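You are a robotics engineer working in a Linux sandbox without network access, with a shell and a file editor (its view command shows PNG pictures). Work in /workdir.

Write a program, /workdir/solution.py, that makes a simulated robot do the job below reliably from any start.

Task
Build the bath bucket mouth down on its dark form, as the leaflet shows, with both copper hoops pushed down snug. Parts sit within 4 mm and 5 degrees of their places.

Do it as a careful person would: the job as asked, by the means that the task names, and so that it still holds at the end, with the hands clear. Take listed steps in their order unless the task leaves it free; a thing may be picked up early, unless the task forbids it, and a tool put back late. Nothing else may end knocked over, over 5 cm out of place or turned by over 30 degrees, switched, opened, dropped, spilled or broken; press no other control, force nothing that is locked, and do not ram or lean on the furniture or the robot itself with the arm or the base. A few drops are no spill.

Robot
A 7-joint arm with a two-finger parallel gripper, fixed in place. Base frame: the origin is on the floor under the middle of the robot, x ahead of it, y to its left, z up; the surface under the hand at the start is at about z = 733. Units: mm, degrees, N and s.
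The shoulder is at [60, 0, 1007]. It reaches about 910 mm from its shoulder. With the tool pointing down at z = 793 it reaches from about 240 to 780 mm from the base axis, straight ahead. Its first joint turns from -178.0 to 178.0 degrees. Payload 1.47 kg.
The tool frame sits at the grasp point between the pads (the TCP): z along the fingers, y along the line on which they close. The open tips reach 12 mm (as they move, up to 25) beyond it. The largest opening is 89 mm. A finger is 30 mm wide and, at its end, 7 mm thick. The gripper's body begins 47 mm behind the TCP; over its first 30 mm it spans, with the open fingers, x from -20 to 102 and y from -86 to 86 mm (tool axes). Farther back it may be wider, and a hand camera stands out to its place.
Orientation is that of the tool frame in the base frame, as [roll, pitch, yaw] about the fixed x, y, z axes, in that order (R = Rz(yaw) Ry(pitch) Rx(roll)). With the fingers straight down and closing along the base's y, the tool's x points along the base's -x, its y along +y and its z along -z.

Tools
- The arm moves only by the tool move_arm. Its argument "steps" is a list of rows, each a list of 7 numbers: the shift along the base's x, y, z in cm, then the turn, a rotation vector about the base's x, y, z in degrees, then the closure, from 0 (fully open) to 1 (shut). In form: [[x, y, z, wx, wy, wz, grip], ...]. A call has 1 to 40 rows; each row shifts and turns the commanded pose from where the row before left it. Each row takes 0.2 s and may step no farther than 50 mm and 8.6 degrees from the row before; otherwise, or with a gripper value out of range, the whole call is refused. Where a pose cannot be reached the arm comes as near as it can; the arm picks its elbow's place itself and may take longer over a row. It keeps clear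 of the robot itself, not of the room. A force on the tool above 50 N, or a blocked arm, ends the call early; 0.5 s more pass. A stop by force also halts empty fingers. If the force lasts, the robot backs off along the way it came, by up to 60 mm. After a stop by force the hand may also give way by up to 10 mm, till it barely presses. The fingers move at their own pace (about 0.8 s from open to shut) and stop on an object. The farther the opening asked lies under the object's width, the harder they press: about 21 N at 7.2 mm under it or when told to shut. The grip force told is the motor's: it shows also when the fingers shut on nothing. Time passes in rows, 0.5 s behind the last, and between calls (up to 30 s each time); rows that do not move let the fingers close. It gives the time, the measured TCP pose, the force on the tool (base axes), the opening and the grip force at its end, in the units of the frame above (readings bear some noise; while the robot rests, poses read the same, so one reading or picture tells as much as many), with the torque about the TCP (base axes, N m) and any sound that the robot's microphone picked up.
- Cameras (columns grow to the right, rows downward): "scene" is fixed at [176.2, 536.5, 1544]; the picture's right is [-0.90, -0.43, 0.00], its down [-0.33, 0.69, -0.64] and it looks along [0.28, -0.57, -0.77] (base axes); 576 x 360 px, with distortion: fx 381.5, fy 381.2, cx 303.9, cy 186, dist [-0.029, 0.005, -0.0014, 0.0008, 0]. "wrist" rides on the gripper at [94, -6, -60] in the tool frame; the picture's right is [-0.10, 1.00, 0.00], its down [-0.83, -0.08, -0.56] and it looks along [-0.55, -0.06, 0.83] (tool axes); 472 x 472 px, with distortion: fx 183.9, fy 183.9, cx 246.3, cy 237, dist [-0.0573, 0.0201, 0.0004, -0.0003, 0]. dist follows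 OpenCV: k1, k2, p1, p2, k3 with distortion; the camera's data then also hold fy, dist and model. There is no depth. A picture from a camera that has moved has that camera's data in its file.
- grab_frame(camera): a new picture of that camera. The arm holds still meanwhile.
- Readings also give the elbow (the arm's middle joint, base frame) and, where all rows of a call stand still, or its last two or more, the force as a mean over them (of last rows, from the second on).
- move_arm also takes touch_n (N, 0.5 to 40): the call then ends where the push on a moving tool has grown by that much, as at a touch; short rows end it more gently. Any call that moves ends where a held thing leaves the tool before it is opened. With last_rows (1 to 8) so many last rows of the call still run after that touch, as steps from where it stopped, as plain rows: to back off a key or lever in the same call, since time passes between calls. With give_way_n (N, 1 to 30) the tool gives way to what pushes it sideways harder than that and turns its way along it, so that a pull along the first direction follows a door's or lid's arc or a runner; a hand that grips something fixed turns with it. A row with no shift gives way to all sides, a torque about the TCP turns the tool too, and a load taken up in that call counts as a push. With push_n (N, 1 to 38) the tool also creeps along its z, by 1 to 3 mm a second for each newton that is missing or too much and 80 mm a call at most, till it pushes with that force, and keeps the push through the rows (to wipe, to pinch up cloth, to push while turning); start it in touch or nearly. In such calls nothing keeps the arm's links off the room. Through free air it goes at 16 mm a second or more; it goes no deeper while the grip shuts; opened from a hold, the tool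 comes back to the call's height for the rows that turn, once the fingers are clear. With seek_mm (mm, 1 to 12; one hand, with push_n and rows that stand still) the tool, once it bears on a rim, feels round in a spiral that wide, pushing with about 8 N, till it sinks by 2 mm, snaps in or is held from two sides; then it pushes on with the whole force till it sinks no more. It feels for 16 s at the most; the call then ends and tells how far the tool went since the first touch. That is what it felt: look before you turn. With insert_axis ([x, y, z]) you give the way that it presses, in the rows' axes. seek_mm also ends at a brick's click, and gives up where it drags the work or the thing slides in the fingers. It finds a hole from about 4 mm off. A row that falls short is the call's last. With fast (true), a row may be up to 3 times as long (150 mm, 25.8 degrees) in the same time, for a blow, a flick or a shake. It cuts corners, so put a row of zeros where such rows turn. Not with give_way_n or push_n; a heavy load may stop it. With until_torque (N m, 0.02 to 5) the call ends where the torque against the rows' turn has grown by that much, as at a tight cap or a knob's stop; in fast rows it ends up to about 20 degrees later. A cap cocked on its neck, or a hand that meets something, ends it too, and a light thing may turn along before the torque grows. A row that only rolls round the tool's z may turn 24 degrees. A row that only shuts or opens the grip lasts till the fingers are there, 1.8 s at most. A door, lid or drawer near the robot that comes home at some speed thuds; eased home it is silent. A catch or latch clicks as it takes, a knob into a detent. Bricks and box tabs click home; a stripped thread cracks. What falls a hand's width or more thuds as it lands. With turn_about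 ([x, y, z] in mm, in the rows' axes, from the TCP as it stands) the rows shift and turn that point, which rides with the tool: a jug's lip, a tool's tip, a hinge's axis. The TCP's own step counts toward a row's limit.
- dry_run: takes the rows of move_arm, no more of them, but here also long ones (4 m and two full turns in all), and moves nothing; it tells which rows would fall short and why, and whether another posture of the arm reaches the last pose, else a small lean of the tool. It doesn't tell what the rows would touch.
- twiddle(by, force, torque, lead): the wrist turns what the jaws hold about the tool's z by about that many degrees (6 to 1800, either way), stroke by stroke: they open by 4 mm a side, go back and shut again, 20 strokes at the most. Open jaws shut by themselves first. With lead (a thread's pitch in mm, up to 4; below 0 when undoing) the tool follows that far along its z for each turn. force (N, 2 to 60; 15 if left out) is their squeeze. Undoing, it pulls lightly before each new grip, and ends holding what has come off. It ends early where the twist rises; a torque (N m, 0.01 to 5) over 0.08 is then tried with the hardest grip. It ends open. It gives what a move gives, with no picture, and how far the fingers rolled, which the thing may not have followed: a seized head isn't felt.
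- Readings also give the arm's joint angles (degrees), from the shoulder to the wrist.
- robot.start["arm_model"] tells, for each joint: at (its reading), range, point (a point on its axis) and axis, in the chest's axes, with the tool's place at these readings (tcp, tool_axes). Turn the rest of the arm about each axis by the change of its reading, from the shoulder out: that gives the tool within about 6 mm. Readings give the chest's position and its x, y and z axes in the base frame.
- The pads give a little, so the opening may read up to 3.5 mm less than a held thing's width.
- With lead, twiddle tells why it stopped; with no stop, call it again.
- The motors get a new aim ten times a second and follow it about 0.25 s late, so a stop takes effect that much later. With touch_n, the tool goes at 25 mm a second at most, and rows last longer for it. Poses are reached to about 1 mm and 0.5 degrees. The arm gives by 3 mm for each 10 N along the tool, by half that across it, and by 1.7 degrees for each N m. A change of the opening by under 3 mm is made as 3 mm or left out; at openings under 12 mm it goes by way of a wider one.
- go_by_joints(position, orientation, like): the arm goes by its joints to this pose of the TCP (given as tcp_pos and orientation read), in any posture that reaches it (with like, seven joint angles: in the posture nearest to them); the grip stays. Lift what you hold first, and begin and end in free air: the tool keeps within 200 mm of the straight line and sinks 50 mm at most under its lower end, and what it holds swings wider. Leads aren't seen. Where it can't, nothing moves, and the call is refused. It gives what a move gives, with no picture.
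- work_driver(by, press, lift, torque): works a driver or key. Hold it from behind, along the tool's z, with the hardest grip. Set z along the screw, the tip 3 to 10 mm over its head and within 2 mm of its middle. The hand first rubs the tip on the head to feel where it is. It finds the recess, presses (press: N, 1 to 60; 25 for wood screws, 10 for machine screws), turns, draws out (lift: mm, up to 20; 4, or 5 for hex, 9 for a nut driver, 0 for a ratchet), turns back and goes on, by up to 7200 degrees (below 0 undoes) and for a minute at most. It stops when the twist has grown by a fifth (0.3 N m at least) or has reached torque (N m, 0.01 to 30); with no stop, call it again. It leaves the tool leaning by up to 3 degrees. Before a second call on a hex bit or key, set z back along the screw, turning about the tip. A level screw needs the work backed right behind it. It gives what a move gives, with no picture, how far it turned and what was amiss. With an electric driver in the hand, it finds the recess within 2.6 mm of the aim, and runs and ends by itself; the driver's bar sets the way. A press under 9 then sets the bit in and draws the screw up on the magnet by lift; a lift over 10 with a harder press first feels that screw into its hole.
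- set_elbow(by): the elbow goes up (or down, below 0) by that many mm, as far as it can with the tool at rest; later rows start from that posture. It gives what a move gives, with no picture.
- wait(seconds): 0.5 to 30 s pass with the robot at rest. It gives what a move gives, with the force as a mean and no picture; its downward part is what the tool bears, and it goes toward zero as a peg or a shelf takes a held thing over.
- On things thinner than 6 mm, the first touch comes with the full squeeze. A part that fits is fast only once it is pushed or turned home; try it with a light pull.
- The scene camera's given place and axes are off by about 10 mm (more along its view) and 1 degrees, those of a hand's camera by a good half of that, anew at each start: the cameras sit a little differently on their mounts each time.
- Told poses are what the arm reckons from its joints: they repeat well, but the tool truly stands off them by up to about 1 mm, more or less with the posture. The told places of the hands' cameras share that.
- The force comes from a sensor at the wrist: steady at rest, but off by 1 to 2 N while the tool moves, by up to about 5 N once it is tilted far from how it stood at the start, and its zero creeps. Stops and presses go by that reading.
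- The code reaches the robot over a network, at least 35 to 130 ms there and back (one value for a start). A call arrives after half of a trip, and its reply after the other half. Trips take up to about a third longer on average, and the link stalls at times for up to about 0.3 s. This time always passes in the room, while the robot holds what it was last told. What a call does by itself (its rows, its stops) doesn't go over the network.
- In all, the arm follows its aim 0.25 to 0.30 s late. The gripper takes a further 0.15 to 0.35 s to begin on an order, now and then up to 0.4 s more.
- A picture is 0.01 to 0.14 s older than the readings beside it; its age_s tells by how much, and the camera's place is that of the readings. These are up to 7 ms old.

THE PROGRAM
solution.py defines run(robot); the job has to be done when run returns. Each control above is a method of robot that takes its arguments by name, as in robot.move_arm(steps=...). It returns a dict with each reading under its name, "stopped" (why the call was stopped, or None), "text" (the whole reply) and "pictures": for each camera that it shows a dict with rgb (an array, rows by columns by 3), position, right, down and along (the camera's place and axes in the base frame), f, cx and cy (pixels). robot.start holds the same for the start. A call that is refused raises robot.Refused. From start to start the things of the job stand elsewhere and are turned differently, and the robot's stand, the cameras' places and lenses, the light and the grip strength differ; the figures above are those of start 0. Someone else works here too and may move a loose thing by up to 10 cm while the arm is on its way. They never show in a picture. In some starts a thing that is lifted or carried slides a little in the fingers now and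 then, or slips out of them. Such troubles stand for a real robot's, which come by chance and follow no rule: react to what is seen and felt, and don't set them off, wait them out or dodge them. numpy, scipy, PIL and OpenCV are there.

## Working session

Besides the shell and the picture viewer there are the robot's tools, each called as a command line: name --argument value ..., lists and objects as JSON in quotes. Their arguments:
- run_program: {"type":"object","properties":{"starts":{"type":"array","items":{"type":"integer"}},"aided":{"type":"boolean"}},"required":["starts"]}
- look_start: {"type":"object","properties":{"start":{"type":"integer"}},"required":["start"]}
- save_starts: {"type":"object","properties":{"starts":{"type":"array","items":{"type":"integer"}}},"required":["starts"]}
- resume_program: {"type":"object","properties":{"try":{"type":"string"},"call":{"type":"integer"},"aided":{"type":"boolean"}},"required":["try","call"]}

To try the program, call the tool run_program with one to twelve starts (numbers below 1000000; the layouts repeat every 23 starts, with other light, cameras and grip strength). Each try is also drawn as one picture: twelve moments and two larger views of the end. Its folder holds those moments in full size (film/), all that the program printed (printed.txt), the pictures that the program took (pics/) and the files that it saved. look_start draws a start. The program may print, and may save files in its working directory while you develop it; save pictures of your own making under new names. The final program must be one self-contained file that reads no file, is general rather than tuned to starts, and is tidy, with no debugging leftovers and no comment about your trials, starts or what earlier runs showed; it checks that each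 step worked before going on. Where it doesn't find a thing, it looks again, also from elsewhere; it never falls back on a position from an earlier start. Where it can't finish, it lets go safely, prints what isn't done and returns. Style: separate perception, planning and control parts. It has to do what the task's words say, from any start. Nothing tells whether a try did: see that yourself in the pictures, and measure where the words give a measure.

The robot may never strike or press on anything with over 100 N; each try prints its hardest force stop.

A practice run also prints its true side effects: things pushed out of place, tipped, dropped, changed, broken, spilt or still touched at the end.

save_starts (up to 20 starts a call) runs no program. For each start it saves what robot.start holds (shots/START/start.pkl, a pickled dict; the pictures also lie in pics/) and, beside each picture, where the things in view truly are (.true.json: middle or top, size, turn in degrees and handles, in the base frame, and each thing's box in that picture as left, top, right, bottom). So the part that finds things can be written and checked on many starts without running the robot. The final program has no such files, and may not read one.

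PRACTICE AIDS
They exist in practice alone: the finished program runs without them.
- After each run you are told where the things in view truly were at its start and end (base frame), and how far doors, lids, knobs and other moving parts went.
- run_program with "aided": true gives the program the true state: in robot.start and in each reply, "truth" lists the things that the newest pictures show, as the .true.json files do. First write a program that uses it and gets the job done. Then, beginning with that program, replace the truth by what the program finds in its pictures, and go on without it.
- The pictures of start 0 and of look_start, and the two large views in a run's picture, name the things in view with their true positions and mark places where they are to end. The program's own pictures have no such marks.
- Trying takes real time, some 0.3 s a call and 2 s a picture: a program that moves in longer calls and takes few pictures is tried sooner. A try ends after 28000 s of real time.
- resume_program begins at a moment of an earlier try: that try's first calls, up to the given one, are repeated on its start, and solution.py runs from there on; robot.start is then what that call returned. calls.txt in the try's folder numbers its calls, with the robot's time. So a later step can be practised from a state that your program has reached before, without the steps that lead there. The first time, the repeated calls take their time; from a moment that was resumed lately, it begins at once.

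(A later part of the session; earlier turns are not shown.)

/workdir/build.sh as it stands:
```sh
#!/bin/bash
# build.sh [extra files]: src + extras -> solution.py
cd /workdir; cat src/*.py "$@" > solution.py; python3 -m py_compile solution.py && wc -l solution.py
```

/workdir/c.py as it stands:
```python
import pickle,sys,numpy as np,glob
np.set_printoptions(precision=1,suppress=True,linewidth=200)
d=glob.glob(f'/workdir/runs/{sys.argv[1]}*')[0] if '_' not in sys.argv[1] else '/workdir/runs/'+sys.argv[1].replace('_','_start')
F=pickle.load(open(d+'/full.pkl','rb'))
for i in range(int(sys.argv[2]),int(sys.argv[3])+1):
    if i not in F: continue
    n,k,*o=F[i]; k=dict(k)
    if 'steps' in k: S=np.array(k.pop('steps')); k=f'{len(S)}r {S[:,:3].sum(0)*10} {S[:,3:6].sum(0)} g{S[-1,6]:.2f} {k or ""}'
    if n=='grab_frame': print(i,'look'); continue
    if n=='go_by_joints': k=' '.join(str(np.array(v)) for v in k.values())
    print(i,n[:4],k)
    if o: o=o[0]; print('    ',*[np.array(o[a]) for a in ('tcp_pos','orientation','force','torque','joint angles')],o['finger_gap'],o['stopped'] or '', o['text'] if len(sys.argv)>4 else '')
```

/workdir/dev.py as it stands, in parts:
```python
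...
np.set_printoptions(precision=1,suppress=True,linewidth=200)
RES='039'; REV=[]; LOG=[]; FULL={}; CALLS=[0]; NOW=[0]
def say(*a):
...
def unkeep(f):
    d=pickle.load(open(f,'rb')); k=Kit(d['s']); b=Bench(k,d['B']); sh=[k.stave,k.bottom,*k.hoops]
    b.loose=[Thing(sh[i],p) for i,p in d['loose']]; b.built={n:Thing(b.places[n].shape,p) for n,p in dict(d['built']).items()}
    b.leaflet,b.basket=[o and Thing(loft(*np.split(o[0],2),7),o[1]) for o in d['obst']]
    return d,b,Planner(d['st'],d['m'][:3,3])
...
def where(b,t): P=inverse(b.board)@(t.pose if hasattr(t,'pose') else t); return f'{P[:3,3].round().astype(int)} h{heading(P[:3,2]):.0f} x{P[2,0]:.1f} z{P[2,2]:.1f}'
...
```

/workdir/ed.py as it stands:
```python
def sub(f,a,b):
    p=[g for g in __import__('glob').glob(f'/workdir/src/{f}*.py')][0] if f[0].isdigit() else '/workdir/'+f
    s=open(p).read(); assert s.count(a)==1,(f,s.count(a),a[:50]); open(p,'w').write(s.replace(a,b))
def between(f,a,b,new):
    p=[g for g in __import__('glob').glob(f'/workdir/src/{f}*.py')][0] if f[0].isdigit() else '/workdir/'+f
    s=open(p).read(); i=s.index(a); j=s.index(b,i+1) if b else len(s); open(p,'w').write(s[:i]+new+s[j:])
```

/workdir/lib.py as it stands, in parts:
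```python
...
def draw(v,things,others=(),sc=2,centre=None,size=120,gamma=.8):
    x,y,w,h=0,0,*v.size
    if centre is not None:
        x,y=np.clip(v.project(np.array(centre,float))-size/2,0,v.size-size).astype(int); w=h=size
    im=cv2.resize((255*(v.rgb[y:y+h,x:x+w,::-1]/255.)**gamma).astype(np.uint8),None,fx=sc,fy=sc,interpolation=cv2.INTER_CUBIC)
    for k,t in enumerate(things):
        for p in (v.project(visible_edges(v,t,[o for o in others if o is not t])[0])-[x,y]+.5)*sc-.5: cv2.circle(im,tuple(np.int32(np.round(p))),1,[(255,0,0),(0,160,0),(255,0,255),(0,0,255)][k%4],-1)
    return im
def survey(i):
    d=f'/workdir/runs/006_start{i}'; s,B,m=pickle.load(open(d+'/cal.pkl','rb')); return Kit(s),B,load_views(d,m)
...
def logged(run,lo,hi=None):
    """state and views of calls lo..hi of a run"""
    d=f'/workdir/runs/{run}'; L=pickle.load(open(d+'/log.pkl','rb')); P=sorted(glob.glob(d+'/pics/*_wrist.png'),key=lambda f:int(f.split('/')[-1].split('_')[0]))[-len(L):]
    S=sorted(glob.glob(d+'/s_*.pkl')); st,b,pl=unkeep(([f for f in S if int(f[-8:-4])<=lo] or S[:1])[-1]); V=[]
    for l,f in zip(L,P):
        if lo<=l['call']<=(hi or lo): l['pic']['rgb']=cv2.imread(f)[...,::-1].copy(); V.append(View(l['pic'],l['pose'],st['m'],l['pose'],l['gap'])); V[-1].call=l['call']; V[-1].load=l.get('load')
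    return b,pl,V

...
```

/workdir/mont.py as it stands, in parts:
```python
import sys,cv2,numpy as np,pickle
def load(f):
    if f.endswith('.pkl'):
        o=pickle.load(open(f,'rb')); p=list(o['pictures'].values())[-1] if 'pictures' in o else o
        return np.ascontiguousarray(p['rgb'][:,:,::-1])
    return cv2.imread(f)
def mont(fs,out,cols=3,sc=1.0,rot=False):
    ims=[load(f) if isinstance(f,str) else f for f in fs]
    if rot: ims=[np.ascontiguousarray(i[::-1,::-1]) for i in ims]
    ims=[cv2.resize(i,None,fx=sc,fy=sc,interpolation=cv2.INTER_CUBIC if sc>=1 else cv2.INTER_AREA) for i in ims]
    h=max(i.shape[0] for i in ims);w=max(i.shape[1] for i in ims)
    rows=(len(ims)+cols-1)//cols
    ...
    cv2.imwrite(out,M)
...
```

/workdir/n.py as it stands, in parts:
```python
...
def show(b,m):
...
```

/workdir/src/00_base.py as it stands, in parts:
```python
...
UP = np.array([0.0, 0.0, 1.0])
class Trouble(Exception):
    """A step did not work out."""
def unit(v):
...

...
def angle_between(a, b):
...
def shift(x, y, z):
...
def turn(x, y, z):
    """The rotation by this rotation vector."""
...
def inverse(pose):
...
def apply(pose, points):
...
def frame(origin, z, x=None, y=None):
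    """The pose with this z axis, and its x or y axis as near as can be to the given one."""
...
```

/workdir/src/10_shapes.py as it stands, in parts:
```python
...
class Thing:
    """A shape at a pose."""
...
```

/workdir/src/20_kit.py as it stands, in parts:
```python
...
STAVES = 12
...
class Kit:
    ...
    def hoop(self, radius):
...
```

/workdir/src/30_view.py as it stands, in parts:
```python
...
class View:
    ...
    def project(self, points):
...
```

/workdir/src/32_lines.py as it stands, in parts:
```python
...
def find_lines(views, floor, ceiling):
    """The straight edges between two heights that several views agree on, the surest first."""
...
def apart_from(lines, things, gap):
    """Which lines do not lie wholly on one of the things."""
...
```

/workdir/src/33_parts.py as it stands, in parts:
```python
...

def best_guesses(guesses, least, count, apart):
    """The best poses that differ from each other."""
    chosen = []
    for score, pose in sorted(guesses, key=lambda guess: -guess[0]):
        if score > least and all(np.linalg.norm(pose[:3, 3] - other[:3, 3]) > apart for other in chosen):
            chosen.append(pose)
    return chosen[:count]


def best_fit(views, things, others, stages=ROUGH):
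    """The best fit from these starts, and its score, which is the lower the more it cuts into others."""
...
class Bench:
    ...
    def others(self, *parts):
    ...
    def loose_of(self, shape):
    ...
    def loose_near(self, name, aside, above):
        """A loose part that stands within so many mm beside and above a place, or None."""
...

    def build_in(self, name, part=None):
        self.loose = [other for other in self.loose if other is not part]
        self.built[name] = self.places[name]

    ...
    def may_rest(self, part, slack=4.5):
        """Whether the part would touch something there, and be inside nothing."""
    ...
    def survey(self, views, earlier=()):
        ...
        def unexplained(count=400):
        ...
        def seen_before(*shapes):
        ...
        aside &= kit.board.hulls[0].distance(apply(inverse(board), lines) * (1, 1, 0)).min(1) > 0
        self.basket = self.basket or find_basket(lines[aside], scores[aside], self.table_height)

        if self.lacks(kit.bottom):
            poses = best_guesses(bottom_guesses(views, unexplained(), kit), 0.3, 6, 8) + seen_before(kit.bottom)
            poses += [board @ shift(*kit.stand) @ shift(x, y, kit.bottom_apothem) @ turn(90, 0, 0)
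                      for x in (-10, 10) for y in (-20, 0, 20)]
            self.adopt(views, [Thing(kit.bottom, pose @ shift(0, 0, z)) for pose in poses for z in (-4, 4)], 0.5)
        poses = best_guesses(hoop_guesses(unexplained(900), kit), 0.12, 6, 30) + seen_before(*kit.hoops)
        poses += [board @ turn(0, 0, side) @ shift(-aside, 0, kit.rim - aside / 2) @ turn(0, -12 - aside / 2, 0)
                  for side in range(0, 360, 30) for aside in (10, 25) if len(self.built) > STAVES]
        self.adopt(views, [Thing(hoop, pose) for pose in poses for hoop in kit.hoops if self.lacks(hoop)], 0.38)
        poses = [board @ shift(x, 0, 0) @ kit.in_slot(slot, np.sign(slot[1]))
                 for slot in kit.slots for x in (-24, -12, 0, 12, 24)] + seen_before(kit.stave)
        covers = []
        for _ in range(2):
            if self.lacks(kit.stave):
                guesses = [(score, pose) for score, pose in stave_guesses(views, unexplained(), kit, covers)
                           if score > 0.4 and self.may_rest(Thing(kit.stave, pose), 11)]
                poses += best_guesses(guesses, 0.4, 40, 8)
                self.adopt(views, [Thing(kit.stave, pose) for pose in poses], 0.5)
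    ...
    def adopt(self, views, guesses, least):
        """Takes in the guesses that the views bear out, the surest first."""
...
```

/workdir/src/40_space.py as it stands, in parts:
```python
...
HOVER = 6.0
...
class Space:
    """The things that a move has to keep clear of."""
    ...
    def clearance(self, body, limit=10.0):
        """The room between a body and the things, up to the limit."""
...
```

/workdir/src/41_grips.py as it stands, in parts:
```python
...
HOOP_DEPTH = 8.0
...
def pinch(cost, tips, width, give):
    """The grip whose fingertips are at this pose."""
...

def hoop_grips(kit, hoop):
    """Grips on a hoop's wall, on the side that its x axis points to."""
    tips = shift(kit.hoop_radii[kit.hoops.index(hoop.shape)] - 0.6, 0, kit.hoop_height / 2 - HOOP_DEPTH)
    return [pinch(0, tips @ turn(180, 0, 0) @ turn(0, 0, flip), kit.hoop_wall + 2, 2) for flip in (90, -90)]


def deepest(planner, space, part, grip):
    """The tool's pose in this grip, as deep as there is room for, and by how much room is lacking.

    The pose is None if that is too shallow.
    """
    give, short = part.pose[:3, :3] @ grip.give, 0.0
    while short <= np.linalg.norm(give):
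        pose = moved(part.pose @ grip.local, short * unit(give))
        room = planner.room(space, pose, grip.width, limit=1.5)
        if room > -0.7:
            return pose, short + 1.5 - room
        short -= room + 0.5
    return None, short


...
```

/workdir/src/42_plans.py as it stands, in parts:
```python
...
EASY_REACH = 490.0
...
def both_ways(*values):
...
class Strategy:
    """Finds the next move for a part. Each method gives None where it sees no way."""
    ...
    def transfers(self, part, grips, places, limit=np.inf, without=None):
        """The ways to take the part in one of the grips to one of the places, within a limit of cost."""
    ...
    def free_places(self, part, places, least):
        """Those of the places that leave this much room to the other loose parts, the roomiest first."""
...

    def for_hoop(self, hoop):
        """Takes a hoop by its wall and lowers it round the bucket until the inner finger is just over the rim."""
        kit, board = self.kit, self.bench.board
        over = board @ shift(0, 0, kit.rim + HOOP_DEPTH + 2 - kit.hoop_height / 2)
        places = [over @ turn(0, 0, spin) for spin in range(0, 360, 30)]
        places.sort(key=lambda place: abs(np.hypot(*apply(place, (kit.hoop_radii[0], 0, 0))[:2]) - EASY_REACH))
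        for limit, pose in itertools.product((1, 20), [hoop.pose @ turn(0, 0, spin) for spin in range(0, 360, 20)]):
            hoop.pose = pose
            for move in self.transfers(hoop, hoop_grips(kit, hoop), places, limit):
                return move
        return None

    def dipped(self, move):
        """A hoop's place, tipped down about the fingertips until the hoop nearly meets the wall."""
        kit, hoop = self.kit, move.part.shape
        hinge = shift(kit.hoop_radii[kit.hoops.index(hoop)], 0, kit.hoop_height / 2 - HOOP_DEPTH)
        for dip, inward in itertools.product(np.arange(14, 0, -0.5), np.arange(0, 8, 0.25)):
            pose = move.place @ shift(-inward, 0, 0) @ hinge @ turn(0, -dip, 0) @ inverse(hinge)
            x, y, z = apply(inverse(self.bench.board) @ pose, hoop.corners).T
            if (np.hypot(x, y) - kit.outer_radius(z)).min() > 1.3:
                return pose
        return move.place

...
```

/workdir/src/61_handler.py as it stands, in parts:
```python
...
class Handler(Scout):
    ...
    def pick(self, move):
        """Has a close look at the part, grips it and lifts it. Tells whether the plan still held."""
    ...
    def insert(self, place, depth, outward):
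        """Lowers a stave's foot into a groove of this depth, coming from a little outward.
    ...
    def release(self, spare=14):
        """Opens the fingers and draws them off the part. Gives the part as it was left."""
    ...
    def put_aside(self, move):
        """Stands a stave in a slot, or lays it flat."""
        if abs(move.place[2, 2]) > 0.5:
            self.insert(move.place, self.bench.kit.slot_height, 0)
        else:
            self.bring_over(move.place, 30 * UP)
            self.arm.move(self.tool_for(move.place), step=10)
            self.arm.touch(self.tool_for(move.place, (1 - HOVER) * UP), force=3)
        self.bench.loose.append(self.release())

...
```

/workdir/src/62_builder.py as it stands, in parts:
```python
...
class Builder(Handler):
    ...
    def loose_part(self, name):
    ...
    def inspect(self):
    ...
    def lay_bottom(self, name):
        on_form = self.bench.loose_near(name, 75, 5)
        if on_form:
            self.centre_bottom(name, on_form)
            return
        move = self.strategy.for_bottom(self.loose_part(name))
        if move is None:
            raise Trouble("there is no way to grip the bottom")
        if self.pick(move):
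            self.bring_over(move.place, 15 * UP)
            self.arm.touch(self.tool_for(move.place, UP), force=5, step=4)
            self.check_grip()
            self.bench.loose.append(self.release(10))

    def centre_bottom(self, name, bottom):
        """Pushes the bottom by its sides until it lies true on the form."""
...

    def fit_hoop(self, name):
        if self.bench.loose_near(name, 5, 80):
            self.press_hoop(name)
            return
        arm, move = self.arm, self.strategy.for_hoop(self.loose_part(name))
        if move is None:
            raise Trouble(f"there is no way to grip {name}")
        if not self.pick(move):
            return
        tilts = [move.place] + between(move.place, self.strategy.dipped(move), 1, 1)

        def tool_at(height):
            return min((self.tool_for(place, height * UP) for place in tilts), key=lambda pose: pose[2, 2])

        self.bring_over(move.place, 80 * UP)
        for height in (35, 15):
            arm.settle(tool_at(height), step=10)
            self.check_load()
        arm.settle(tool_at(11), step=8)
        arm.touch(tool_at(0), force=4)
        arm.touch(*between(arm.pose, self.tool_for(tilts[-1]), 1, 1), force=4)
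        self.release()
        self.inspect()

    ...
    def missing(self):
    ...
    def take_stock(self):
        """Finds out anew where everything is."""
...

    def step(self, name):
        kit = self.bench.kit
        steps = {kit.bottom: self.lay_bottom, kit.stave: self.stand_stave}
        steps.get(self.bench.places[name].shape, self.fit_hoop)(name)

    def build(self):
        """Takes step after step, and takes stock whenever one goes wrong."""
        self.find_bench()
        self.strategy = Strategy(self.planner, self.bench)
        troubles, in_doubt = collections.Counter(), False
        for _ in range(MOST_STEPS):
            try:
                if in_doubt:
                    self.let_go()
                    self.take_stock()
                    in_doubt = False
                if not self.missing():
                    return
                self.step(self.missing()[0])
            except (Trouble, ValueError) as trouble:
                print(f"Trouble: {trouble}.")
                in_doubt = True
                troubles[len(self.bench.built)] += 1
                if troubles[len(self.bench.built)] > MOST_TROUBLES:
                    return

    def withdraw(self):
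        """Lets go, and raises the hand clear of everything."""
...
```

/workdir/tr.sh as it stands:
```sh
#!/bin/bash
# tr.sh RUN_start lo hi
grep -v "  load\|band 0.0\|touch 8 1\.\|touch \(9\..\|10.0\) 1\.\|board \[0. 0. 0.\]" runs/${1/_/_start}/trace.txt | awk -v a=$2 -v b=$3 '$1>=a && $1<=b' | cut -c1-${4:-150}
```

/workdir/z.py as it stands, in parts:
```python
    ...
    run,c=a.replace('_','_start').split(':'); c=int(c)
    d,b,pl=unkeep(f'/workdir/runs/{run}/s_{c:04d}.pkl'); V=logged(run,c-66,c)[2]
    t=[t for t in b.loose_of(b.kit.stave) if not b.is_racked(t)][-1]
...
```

```bash
cd /workdir && cat > e20.py <<'E'
from lib import *
def hoop_guesses(lines, kit):
    """Scored poses of circles that many of the lines are chords of: level ones, and those through two lines."""
    radius, middles, ways = kit.hoop_radii.mean(), lines.mean(1), unit(lines[:, 1] - lines[:, 0])
    depths = np.sqrt(radius ** 2 - np.minimum(np.linalg.norm(lines[:, 1] - lines[:, 0], axis=1), radius) ** 2 / 12)
    for middle, way, depth in zip(middles, ways, depths):
        for angle in range(0, 360, 5):
            pose = frame(middle, way, x=UP) @ turn(0, 0, angle) @ shift(depth, 0, 0) @ turn(90, 0, 0)
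            x, y, z = apply(inverse(pose), middles).T
            u, v, w = (ways @ pose[:3, :3]).T
            on = (np.abs(np.hypot(x, y) - depths) < 7) & (np.abs(z) < 14) & (np.abs(x * v - y * u) > 0.97 * np.hypot(x, y))
            yield len(set(np.degrees(np.arctan2(y[on], x[on])) // 10)) / 36, pose
run,c=sys.argv[1].replace('_','_start').split(':'); c=int(c)
d,b,pl=unkeep(f'/workdir/runs/{run}/s_{c:04d}.pkl'); V=logged(run,c-63,c)[2]
t0=time.time(); lines,scores=find_lines(V,b.table_height-5,b.table_height+float(sys.argv[2])); print(len(lines),time.time()-t0)
U=lines[apart_from(lines,b.others(),3)][:900]; print(len(U)); t0=time.time()
G=list(hoop_guesses(U,b.kit)); print(time.time()-t0); sc={id(p):s for s,p in G}
for p in best_guesses(G,0.12,6,30):
    f,s=best_fit(V,[Thing(b.kit.hoops[0],p)],b.others()); f,s=best_fit(V,[f],b.others()); print(round(sc[id(p)],2),where(b,p),'->',where(b,f),round(s,2),b.may_rest(f))
pickle.dump((lines,scores),open('/tmp/lines.pkl','wb'))
ims=[]
for v in (V[7],V[12],V[16]):
    im=v.rgb[...,::-1].copy()
    for l in U: cv2.line(im,*[tuple(int(x) for x in p) for p in v.project(l)],(255,0,0),1)
    ims.append(im)
cv2.imwrite('v/p.png',np.hstack(ims))
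E
python e20.py 049_102:1241 185
```

```text
2691 11.108524084091187
900
7.059314250946045
1.03 [ -65 -274   16] h-17 x-0.0 z-1.0 -> [ -66 -278   -3] h81 x-0.1 z-1.0 0.41 False
1.0 [ 52 -26  73] h164 x-0.5 z-0.7 -> [ 51 -30  76] h163 x-0.6 z-0.7 0.6 True
0.5 [ 68 -40  95] h146 x0.1 z-0.7 -> [ 68 -41  97] h147 x0.1 z-0.7 0.19 False
0.5 [  4   1 115] h-89 x-0.0 z-1.0 -> [  5   3 116] h28 x0.0 z-1.0 0.22 True
0.42 [ 25 -25  58] h-14 x-0.9 z0.5 -> [ 28 -20  53] h-14 x-0.9 z0.5 0.11 False
0.39 [ -71 -270   48] h-65 x0.3 z-0.9 -> [ -67 -276   44] h-79 x0.4 z-0.9 0.22 True
```

View /workdir/v/p.png

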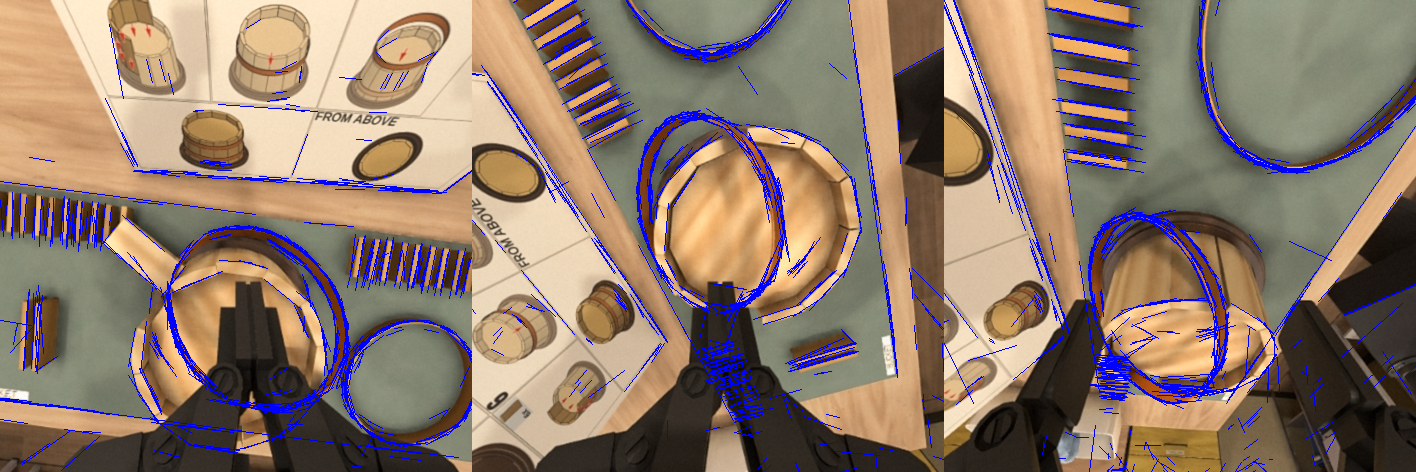

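```bash
cd /workdir && cat > /tmp/ed8.py <<'E'
import sys; sys.path.insert(0,'/workdir')
from ed import *
sub('33','''def best_guesses(guesses, least, count, apart):''','''def leaning_hoop_guesses(lines, kit):
    """Scored poses of circles at any slant that many of the lines are chords of."""
    radius, middles, chords = kit.hoop_radii.mean(), lines.mean(1), lines[:, 1] - lines[:, 0]
    depths = np.sqrt(radius ** 2 - np.minimum(np.linalg.norm(chords, axis=1), radius) ** 2 / 12)
    for k, angle in itertools.product(range(len(lines)), range(0, 360, 5)):
        pose = frame(middles[k], chords[k], x=UP) @ turn(0, 0, angle) @ shift(depths[k], 0, 0) @ turn(90, 0, 0)
        (x, y, z), (u, v, _) = apply(inverse(pose), middles).T, (unit(chords) @ pose[:3, :3]).T
        on = (np.abs(np.hypot(x, y) - depths) < 5) & (np.abs(z) < 10) & (np.abs(x * v - y * u) > 0.97 * np.hypot(x, y))
        sectors = np.degrees(np.arctan2(y[on], x[on])) // 10
        yield len(set(sectors)) / 36 + on.mean() / 10, pose @ turn(180 * (pose[2, 2] < 0), 0, 0)


def best_guesses(guesses, least, count, spacing):''')
sub('33','other[:3, 3]) > apart for other','other[:3, 3]) > spacing for other')
between('33','        poses = best_guesses(hoop_guesses(','        poses = [board @ shift(x, 0, 0) @ kit.in_slot','''        poses = seen_before(*kit.hoops)
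        poses += [board @ turn(0, 0, side) @ shift(-aside, 0, kit.rim - aside / 2) @ turn(0, -12 - aside / 2, 0)
                  for side in range(0, 360, 30) for aside in (10, 25) if len(self.built) > STAVES]
        for guesses, *choice in ((hoop_guesses, 0.12, 6, 30), (leaning_hoop_guesses, 0.3, 16, 6)):
            hoops = list(filter(self.lacks, kit.hoops))
            if hoops:
                poses += best_guesses(guesses(unexplained(900), kit), *choice)
                self.adopt(views, [Thing(hoop, pose) for pose in poses for hoop in hoops], 0.38)
                poses = []
''')
sub('33','''    def build_in(self''','''    def fallen_hoops(self):
        """The hoops that lie across the form without hanging round the wall."""
        return [part for name, place in self.places.items() for part in self.loose_of(place.shape)
                if place.shape in self.kit.hoops and not self.loose_near(name, 12, 80)
                and np.hypot(*(part.centre - place.centre)[:2]) < 2.1 * place.shape.radius]

    def build_in(self''')
between('41','def hoop_grips','def deepest','''def hoop_grips(kit, hoop, tilts):
    """Grips on a hoop's wall, on the side that its x axis points to."""
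    radius = kit.hoop_radii[kit.hoops.index(hoop.shape)] - 0.6
    for tilt, flip in itertools.product(tilts, (90, -90)):
        depth = HOOP_DEPTH * (1 - abs(np.sin(np.radians(tilt))))
        tips = shift(radius, 0, kit.hoop_height / 2 - depth) @ turn(180 + tilt, 0, 0) @ turn(0, 0, flip)
        yield pinch(abs(tilt) / 5, tips, kit.hoop_wall + 2, 2)


''')
between('42','    def for_hoop','    def dipped','''    def hoop_transfer(self, hoop, tilts, places):
        """Takes a hoop by any side of its wall to one of the places."""
        for limit, pose in itertools.product((1, 9, 20), [hoop.pose @ turn(0, 0, spin) for spin in range(0, 360, 20)]):
            hoop.pose = pose
            for move in self.transfers(hoop, hoop_grips(self.kit, hoop, tilts), places, limit):
                return move
        return None

    def for_hoop(self, hoop):
        """Lowers a hoop round the bucket until the inner finger is just over the rim."""
        kit, board = self.kit, self.bench.board
        over = board @ shift(0, 0, kit.rim + HOOP_DEPTH + 3.5 - kit.hoop_height / 2)
        places = [over @ turn(0, 0, spin) for spin in range(0, 360, 30)]
        places.sort(key=lambda place: abs(np.hypot(*apply(place, (kit.hoop_radii[0], 0, 0))[:2]) - EASY_REACH))
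        return self.hoop_transfer(hoop, [0], places)

    def hoop_aside(self, hoop):
        """Lays a hoop flat on a free part of the board."""
        fixed, height = Space(self.bench.fixtures), self.kit.hoop_height / 2 + HOVER
        spots = [self.bench.board @ shift(x, y, height) for y in both_ways(280, 250, 310)[1:] for x in (-70, -45, -95)]
        spots = [spot for spot in spots if fixed.clearance(Thing(hoop.shape, spot)) > HOVER - 0.5]
        places = [spot @ turn(0, 0, spin) for spot in self.free_places(hoop, spots, 8) for spin in range(0, 360, 45)]
        return self.hoop_transfer(hoop, both_ways(20, 40, 55), places)

''')
sub('61','''        """Stands a stave in a slot, or lays it flat."""
        if abs(move.place[2, 2]) > 0.5:''','''        """Stands a stave in a slot, or lays a part flat."""
        if move.part.shape is self.bench.kit.stave and abs(move.place[2, 2]) > 0.5:''')
sub('62','''    def fit_hoop(self, name):''','''    def clear_away(self, hoop):
        move = self.strategy.hoop_aside(hoop)
        if move is None:
            raise Trouble("there is no way to grip a hoop")
        if self.pick(move):
            self.put_aside(move)
            self.take_stock()

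    def fit_hoop(self, name):''')
sub('62','''        if move is None:
            raise Trouble(f"there is no way to grip {name}")
        if not self.pick(move):
            return
        tilts = [move.place]''','''        if move is None:
            self.clear_away(self.loose_part(name))
        elif self.pick(move):
            self.hang_hoop(move)

    def hang_hoop(self, move):
        """Brings the held hoop down round the rim, and lets it slide onto the wall."""
        arm = self.arm
        tilts = [move.place]''')
sub('62','arm, move = self.arm, self.strategy.for_hoop','move = self.strategy.for_hoop')
sub('62','''force=4)
        self.release()
        self.inspect()''','''force=4)
        self.release(10)
        self.inspect()''')
between('62','    def step(self, name):','    def build(self)','''    def step(self, name):
        kit, shape = self.bench.kit, self.bench.places[name].shape
        in_the_way = [hoop for hoop in self.bench.fallen_hoops() if hoop.shape is not shape]
        if in_the_way:
            self.clear_away(in_the_way[0])
        else:
            {kit.bottom: self.lay_bottom, kit.stave: self.stand_stave}.get(shape, self.fit_hoop)(name)

''')
E
python /tmp/ed8.py; cat > e21.py <<'E'
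from lib import *
from n import show
run,c=sys.argv[1].replace('_','_start').split(':'); c=int(c)
d,b,pl=unkeep(f'/workdir/runs/{run}/s_{c:04d}.pkl'); V=logged(run,c-63,c)[2]; e,b.loose=b.loose,[]; t0=time.time(); b.survey(V,e); print([where(b,t) for t in b.loose],time.time()-t0)
S=Strategy(pl,b)
for h in b.fallen_hoops():
    for f in (S.for_hoop,S.hoop_aside): m=f(h); print(show(b,m),m and (angle_between(m.grasp.pose[:3,2],-UP),m.lift))
E
python e21.py 049_102:1241; for s in 92 96 103 102; do echo == $s; ./tr.sh 049_$s 0 1164 | grep -v "touch\|review\|board\|STEP\|band\|SOUND\|STOP" | grep -B2 TROUBLE | cut -c1-110 | grep -v '^--'; done
```

```text
['[ -66 -274    9] h-102 x-0.0 z1.0', '[ 52 -30  77] h-17 x-0.1 z0.7', '[ 73 122  26] h57 x-1.0 z-0.0'] 35.14804744720459
pick [ 52 -30  77] h-17 x0.7 z0.7 c0 w3 -> [  0   0 119] h0 x0.0 z1.0 (45.89251157314286, array([ 0.,  0., 36.]))
pick [ 52 -30  77] h-17 x0.7 z0.7 c0 w3 -> [-70 280  14] h0 x0.0 z1.0 (45.89251157314286, array([ 0.,  0., 36.]))
== 92
 486   752  picked True 45.6 45.03 [-1.3  0.1 -0.4]
 498   772  pick [104 354  49] h91 x0.0 z1.0 c0 -> [85  2 61] h180 x0.1 z1.0
 506   782 TROUBLE a part is not where it was
 787  1230   seen 0.79 [-2.8  0.1 -0. ] [ 0.1 -4.8 -0.1] [ 103 -358   50] h-88 x0.1 z1.0
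 792  1238  picked True 10.5 10.17 [-0.6  0.2  0. ]
 804  1256 TROUBLE no stave that can be gripped is in sight
== 96
 322   461   seen 0.63 [ 0.2  0.3 -0.1] [-0.1 -0.4 -0.1] [ 109 -366   52] h91 x0.1 z1.0
 327   470  picked True 10.8 10.73 [-0.6 -0.1 -0.4]
 333   478 TROUBLE the part in the hand is not seen where it should be
 604   885   seen 0.72 [-0.   0.5 -0.8] [-0.  -0.1  0. ] [ 19 469  -3] h128 x1.0 z-0.0
 609   894  picked True 49.3 50.59 [-0.2 -0.2 -0.3]
 614   904 TROUBLE the part in the hand is not seen where it should be
== 103
 316   482  pick [ -9 143  12] h-159 x1.0 z-0.0 c13 -> [ 109 -172   52] h90 x0.0 z1.0
 323   493   seen 0.9 [-0.4  0.4 -0.4] [-0.4 -0.2 -0.5] [ -8 143  12] h-159 x1.0 z-0.0
 327   500 TROUBLE the part is not between the fingers
 448   698  picked False 60.8 46.68 [-0.1  0.7  0.8]
 448   698  pick [ -4 140  12] h-161 x1.0 z-0.0 c12 -> [ 109 -212   52] h90 x0.0 z1.0
 455   710 TROUBLE the part is not between the fingers
== 102
 645  1137   seen 0.51 [  0.1   0.  -56.5] [ 0.3 -0.1 -1.1] [163 258   3] h-88 x1.0 z-0.0
 645  1137  pick [163 258   3] h-88 x1.0 z-0.0 c54 -> [ 108 -252   31] h-90 x1.0 z0.0
 651  1157 TROUBLE the part is not between the fingers
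 652  1158 TROUBLE a move was stopped: stopped in row 3: the held thing left the tool; the commanded pose is n
 716  1225  pick [163 257   3] h-89 x1.0 z0.0 c69 -> [ 108 -291   31] h90 x1.0 z0.0
 722  1262   seen 0.6 [ 0.2 -0.7  0.3] [-0.   0.   0.3] [163 257   3] h-89 x1.0 z0.0
 725  1266 TROUBLE the fingers met something on their way in
 809  1392   seen 0.58 [-0.4  0.2  0.1] [ 0.1 -0.2  0.3] [162 257   3] h-89 x1.0 z-0.0
 809  1392  push [162 257   3] h-89 x1.0 z-0.0 -> [160 357   3] h-89 x1.0 z-0.0 lean 10 g0
 836  1462 TROUBLE a part is not where it was
```

```bash
cd /workdir && awk '($1>=331&&$1<=333)||($1>=612&&$1<=614)' runs/049_start96/trace.txt | grep load; python c.py 049_103 324 327 | grep -v move| cut -c1-80;python c.py 049_103 452 455 | grep -v move | cut -c1-80; ./tr.sh 049_92 500 900 | grep survey | cut -c1-220; cat > e22.py <<'E'
from lib import *
ims=[]
for c in (333,614):
    b,pl,V=logged('049_start96',c); v=V[0]; t=Thing(b.kit.stave,v.carrier@v.load); ims.append(draw(v,[t],sc=2,centre=t.centre,size=170))
b,pl,V=logged('049_start103',316,323); t=[t for t in b.loose if np.linalg.norm(apply(inverse(b.board),t.centre)-(-9,143,12))<9][0]
ims+=[draw(v,[t],b.others(t),sc=2,centre=t.centre,size=170) for v in V]
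cv2.imwrite('v/p.png',np.hstack(ims))
E
python e22.py
```

```text
 331   476   load 0.78 [ 0.   0.4 -0.3] [-0.1 -0.1 -0.1]
 333   478   load 0.28 [-0.4  1.2 -0.6] [0.3 0.4 0. ]
 614   904   load 0.32 [0.4 0.1 0.3] [-0.1  0.7 -0.2]
     [420.5 204.8 805.9] [-161.6   21.3 -151.2] [0.  0.1 0.5] [-0.  0.  0.] [  3
     [433.1 201.1 780.9] [-161.9   21.8 -150.9] [-0.1  0.1  0.7] [-0.  0. -0.] [
     [433.2 201.2 780.9] [-162.3   21.4 -151.5] [0.  0.3 0.7] [-0.   0.1 -0. ] [
     [435.  203.8 787.2] [-162.1   21.7 -151.3] [0.  0.7 1.2] [-0.   0.1 -0. ] [
     [405.3 196.9 805.4] [-160.7   21.4 -152.5] [-0.1  0.3  0.5] [-0.  0. -0.] [
     [418.2 191.2 780.4] [-160.7   21.4 -152.5] [0.  0.5 0.9] [-0.1  0.1 -0. ] [
     [418.7 192.  781.6] [-161.    21.7 -152.6] [0.6 0.2 0.5] [-0.   0.1 -0. ] [
     [422.5 190.3 792. ] [-160.6   22.1 -153.1] [ -2.1 -11.   27.7] [-0.1  0.3  
 571   855 survey 7 ['[-113 -350    8] h-124 x0.1 z1.0', '[-73 247   9] h95 x0.0 z1.0', '[  26 -190    5] h-33 x-1.0 z0.0', '[-129 -190    5] h0 x1.0 
 869  1332 survey 12 ['[-113 -350    8] h-123 x0.1 z1.0', '[-74 246   9] h100 x0.0 z1.0', '[195 346  -3] h-104 x-1.0 z-0.0'] 3
```

View /workdir/v/p.png

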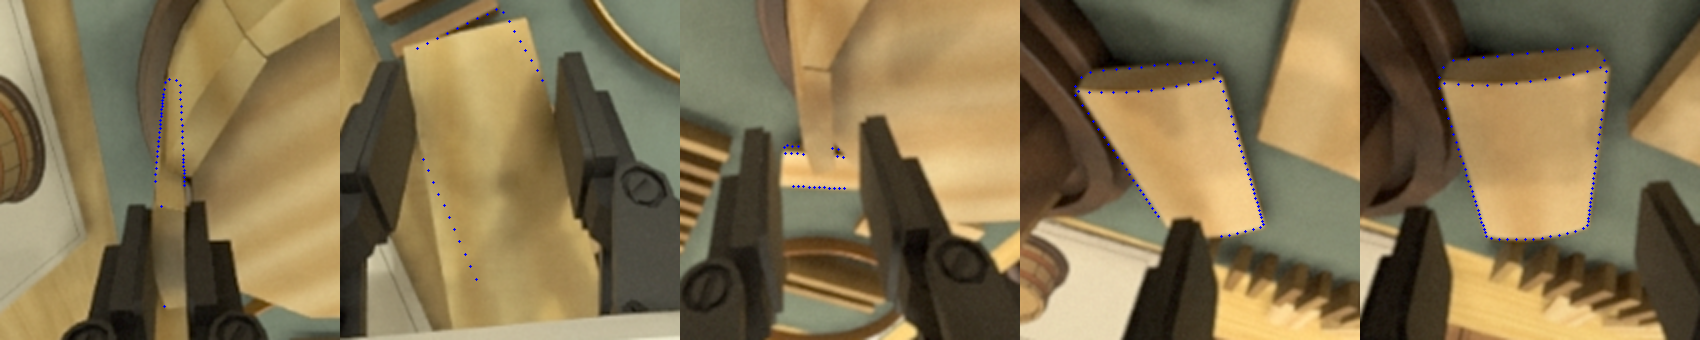

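```bash
cd /workdir && python - <<'E'
import pickle
F=pickle.load(open('/workdir/runs/049_start102/full.pkl','rb')); print(max(F),F[1241][0],F[1241][2]['time_s'])
E
grep -n "^ *124[01][^0-9]" runs/049_start102/calls.txt | cut -c1-80; sed -i "s/^RES='039'/RES='049_start102'/" dev.py; cat > x1.py <<'E'
def main(w):
    w.take_stock(); w.build(); w.withdraw(); print('missing',len(w.missing()))
E
./build.sh dev.py x1.py
```

```text
1240:1240 2183.2 s move_arm
1241:1241 2183.3 s grab_frame
2528 solution.pyTraceback (most recent call last):
  File "<stdin>", line 2, in <module>
KeyError: 'time_s'
```

resume_program --try "049_start102" --call 1240

```text
start 102: the program ran to its end; ended at 3139 s after 615 calls; force stops 0; side effects: none; picture: runs/050_start102/film.png
truly, at the start (base frame, mm): bucket bottom middle [188.0, 544.0, 820.0], turned -142.0 degrees; bucket stave middle [384.0, 566.0, 792.0], turned 128.0 degrees; bucket stave middle [360.0, 598.0, 792.0], turned 128.0 degrees; bucket stave middle [335.0, 629.0, 792.0], turned 128.0 degrees; bucket stave middle [393.0, 644.0, 743.0], turned 60.0 degrees; bucket stave middle [389.0, 727.0, 737.0], turned 156.0 degrees; bucket stave middle [261.0, 722.0, 792.0], turned 128.0 degrees; bucket stave middle [593.0, 304.0, 792.0], turned -52.0 degrees; bucket stave middle [618.0, 273.0, 792.0], turned -52.0 degrees; bucket stave middle [642.0, 242.0, 792.0], turned -52.0 degrees; bucket stave middle [667.0, 211.0, 792.0], turned -52.0 degrees; bucket stave middle [691.0, 180.0, 792.0], turned -52.0 degrees; bucket stave middle [716.0, 149.0, 792.0], turned -52.0 degrees; large copper hoop middle [188.0, 544.0, 748.0], turned 128.0 degrees; small copper hoop middle [523.0, 112.0, 748.0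], turned -153.0 degrees; bucket form middle [404.0, 368.0, 784.0], turned -52.0 degrees
truly, at the end (base frame, mm): bucket bottom middle [402.0, 367.0, 833.0], turned -111.0 degrees; bucket stave middle [346.0, 436.0, 804.0], turned 129.0 degrees; bucket stave middle [373.0, 284.0, 804.0], turned -111.0 degrees; bucket stave middle [420.0, 280.0, 804.0], turned -82.0 degrees; bucket stave middle [315.0, 353.0, 804.0], turned -171.0 degrees; bucket stave middle [319.0, 398.0, 804.0], turned 159.0 degrees; bucket stave middle [389.0, 455.0, 804.0], turned 98.0 degrees; bucket stave middle [473.0, 424.0, 804.0], turned 38.0 degrees; bucket stave middle [462.0, 299.0, 804.0], turned -52.0 degrees; bucket stave middle [491.0, 383.0, 804.0], turned 8.0 degrees; bucket stave middle [334.0, 310.0, 804.0], turned -141.0 degrees; bucket stave middle [487.0, 337.0, 804.0], turned -21.0 degrees; bucket stave middle [435.0, 451.0, 804.0], turned 68.0 degrees; large copper hoop middle [174.0, 544.0, 748.0], turned 28.0 degrees; small copper hoop middle [523.0, 112.0, 748.0], turned -153.0 degrees; bucket form middle [404.0, 368.0, 784.0], turned -52.0 degrees
resumed 049_start102/s_1391.pkl
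Trouble: there is no way to grip the bottom.
Trouble: there is no way to grip the bottom.
Trouble: there is no way to grip the bottom.
Trouble: there is no way to grip the bottom.
Trouble: there is no way to grip the bottom.
Trouble: there is no way to grip the bottom.
Trouble: there is no way to grip the bottom.
Trouble: there is no way to grip the bottom.
missing 9
```

```bash
cd /workdir; ./tr.sh 050_102 0 9000 | grep -v "board\|STEP\|band\|seen" | cut -c1-140 | head -30
```

```text
1456  2253   review 6 [] 7 0.46 r 0.42 t -0.35 max [1.1 1.3 0.4]
1456  2253 survey 7 ['[ -65 -274    9] h-95 x-0.0 z1.0', '[ 41 -33  89] h-39 x0.3 z0.7', '[-76 -46  64] h30 x0.1 z1.0', '[ 48 -76  64] h119 
1456  2253  pick [ 41 -33  89] h-39 x-0.2 z0.7 c0 -> [-70 280  14] h0 x0.0 z1.0
1484  2322  picked True 3.1 3.45 [-0.9  1.5 -1.7]
1557  2405   review 6 [] 6 0.51 r 0.44 t -0.36 max [ 0.9  1.3 17.6]
1557  2405 survey 6 ['[  0   0 110] h20 x-0.0 z1.0', '[-71 282  10] h108 x0.0 z1.0', '[ -65 -275    9] h-92 x-0.0 z1.0', '[-76 -47  64] h30 
1557  2405 TROUBLE there is no way to grip the bottom
1621  2505   review 6 [] 6 0.49 r 0.32 t -0.36 max [1.  1.1 0.2]
1621  2505 survey 6 ['[ -1   0 110] h-93 x-0.0 z1.0', '[-71 282  10] h128 x0.0 z1.0', '[ -65 -275    9] h-96 x-0.0 z1.0', '[-76 -46  64] h29
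1621  2505 TROUBLE there is no way to grip the bottom
1685  2610   review 6 [] 6 0.49 r 0.29 t -0.39 max [1.1 1.1 0.2]
1685  2610 survey 6 ['[ -1   0 110] h-113 x0.0 z1.0', '[ -66 -274    8] h-84 x-0.0 z1.0', '[-71 282   9] h124 x0.0 z1.0', '[-76 -46  64] h27
1685  2610 TROUBLE there is no way to grip the bottom
1749  2709   review 6 [] 6 0.48 r 0.3 t -0.27 max [1.3 0.9 0.3]
1749  2709 survey 6 ['[ -1   0 110] h-83 x0.0 z1.0', '[-71 282   9] h132 x0.0 z1.0', '[ -66 -274    8] h-109 x-0.0 z1.0', '[-76 -47  64] h31
1749  2709 TROUBLE there is no way to grip the bottom
1813  2807   review 6 [] 6 0.5 r 0.35 t -0.46 max [0.9 1.6 0.2]
1813  2807 survey 6 ['[  0   1 110] h-138 x0.0 z-1.0', '[ -66 -274    8] h-126 x-0.0 z1.0', '[-71 282   9] h122 x0.0 z1.0', '[89  1 63] h-18
1813  2807 TROUBLE there is no way to grip the bottom
1877  2909   review 6 [] 6 0.51 r 0.4 t -0.48 max [1.1 1.  0.3]
1877  2909 survey 6 ['[ -1   0 110] h114 x-0.0 z-1.0', '[ -66 -274    8] h-117 x-0.0 z1.0', '[-71 281   9] h134 x0.0 z1.0', '[-76 -46  64] h
1877  2909 TROUBLE there is no way to grip the bottom
1941  3008   review 6 [] 6 0.49 r 0.31 t -0.31 max [1.2 0.9 0.3]
1941  3008 survey 6 ['[ -1   0 110] h64 x0.0 z-1.0', '[-71 282  10] h127 x0.0 z1.0', '[ -65 -274    9] h-81 x-0.0 z1.0', '[89  1 63] h-177 x
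1941  3008 TROUBLE there is no way to grip the bottom
2005  3108   review 6 [] 6 0.47 r 0.23 t -0.47 max [1.2 1.1 0.2]
2005  3108 survey 6 ['[  0   1 110] h-160 x-0.0 z-1.0', '[ -66 -274    8] h-123 x-0.0 z1.0', '[-71 281   9] h154 x0.0 z1.0', '[89  1 64] h-1
2005  3108 TROUBLE there is no way to grip the bottom
```

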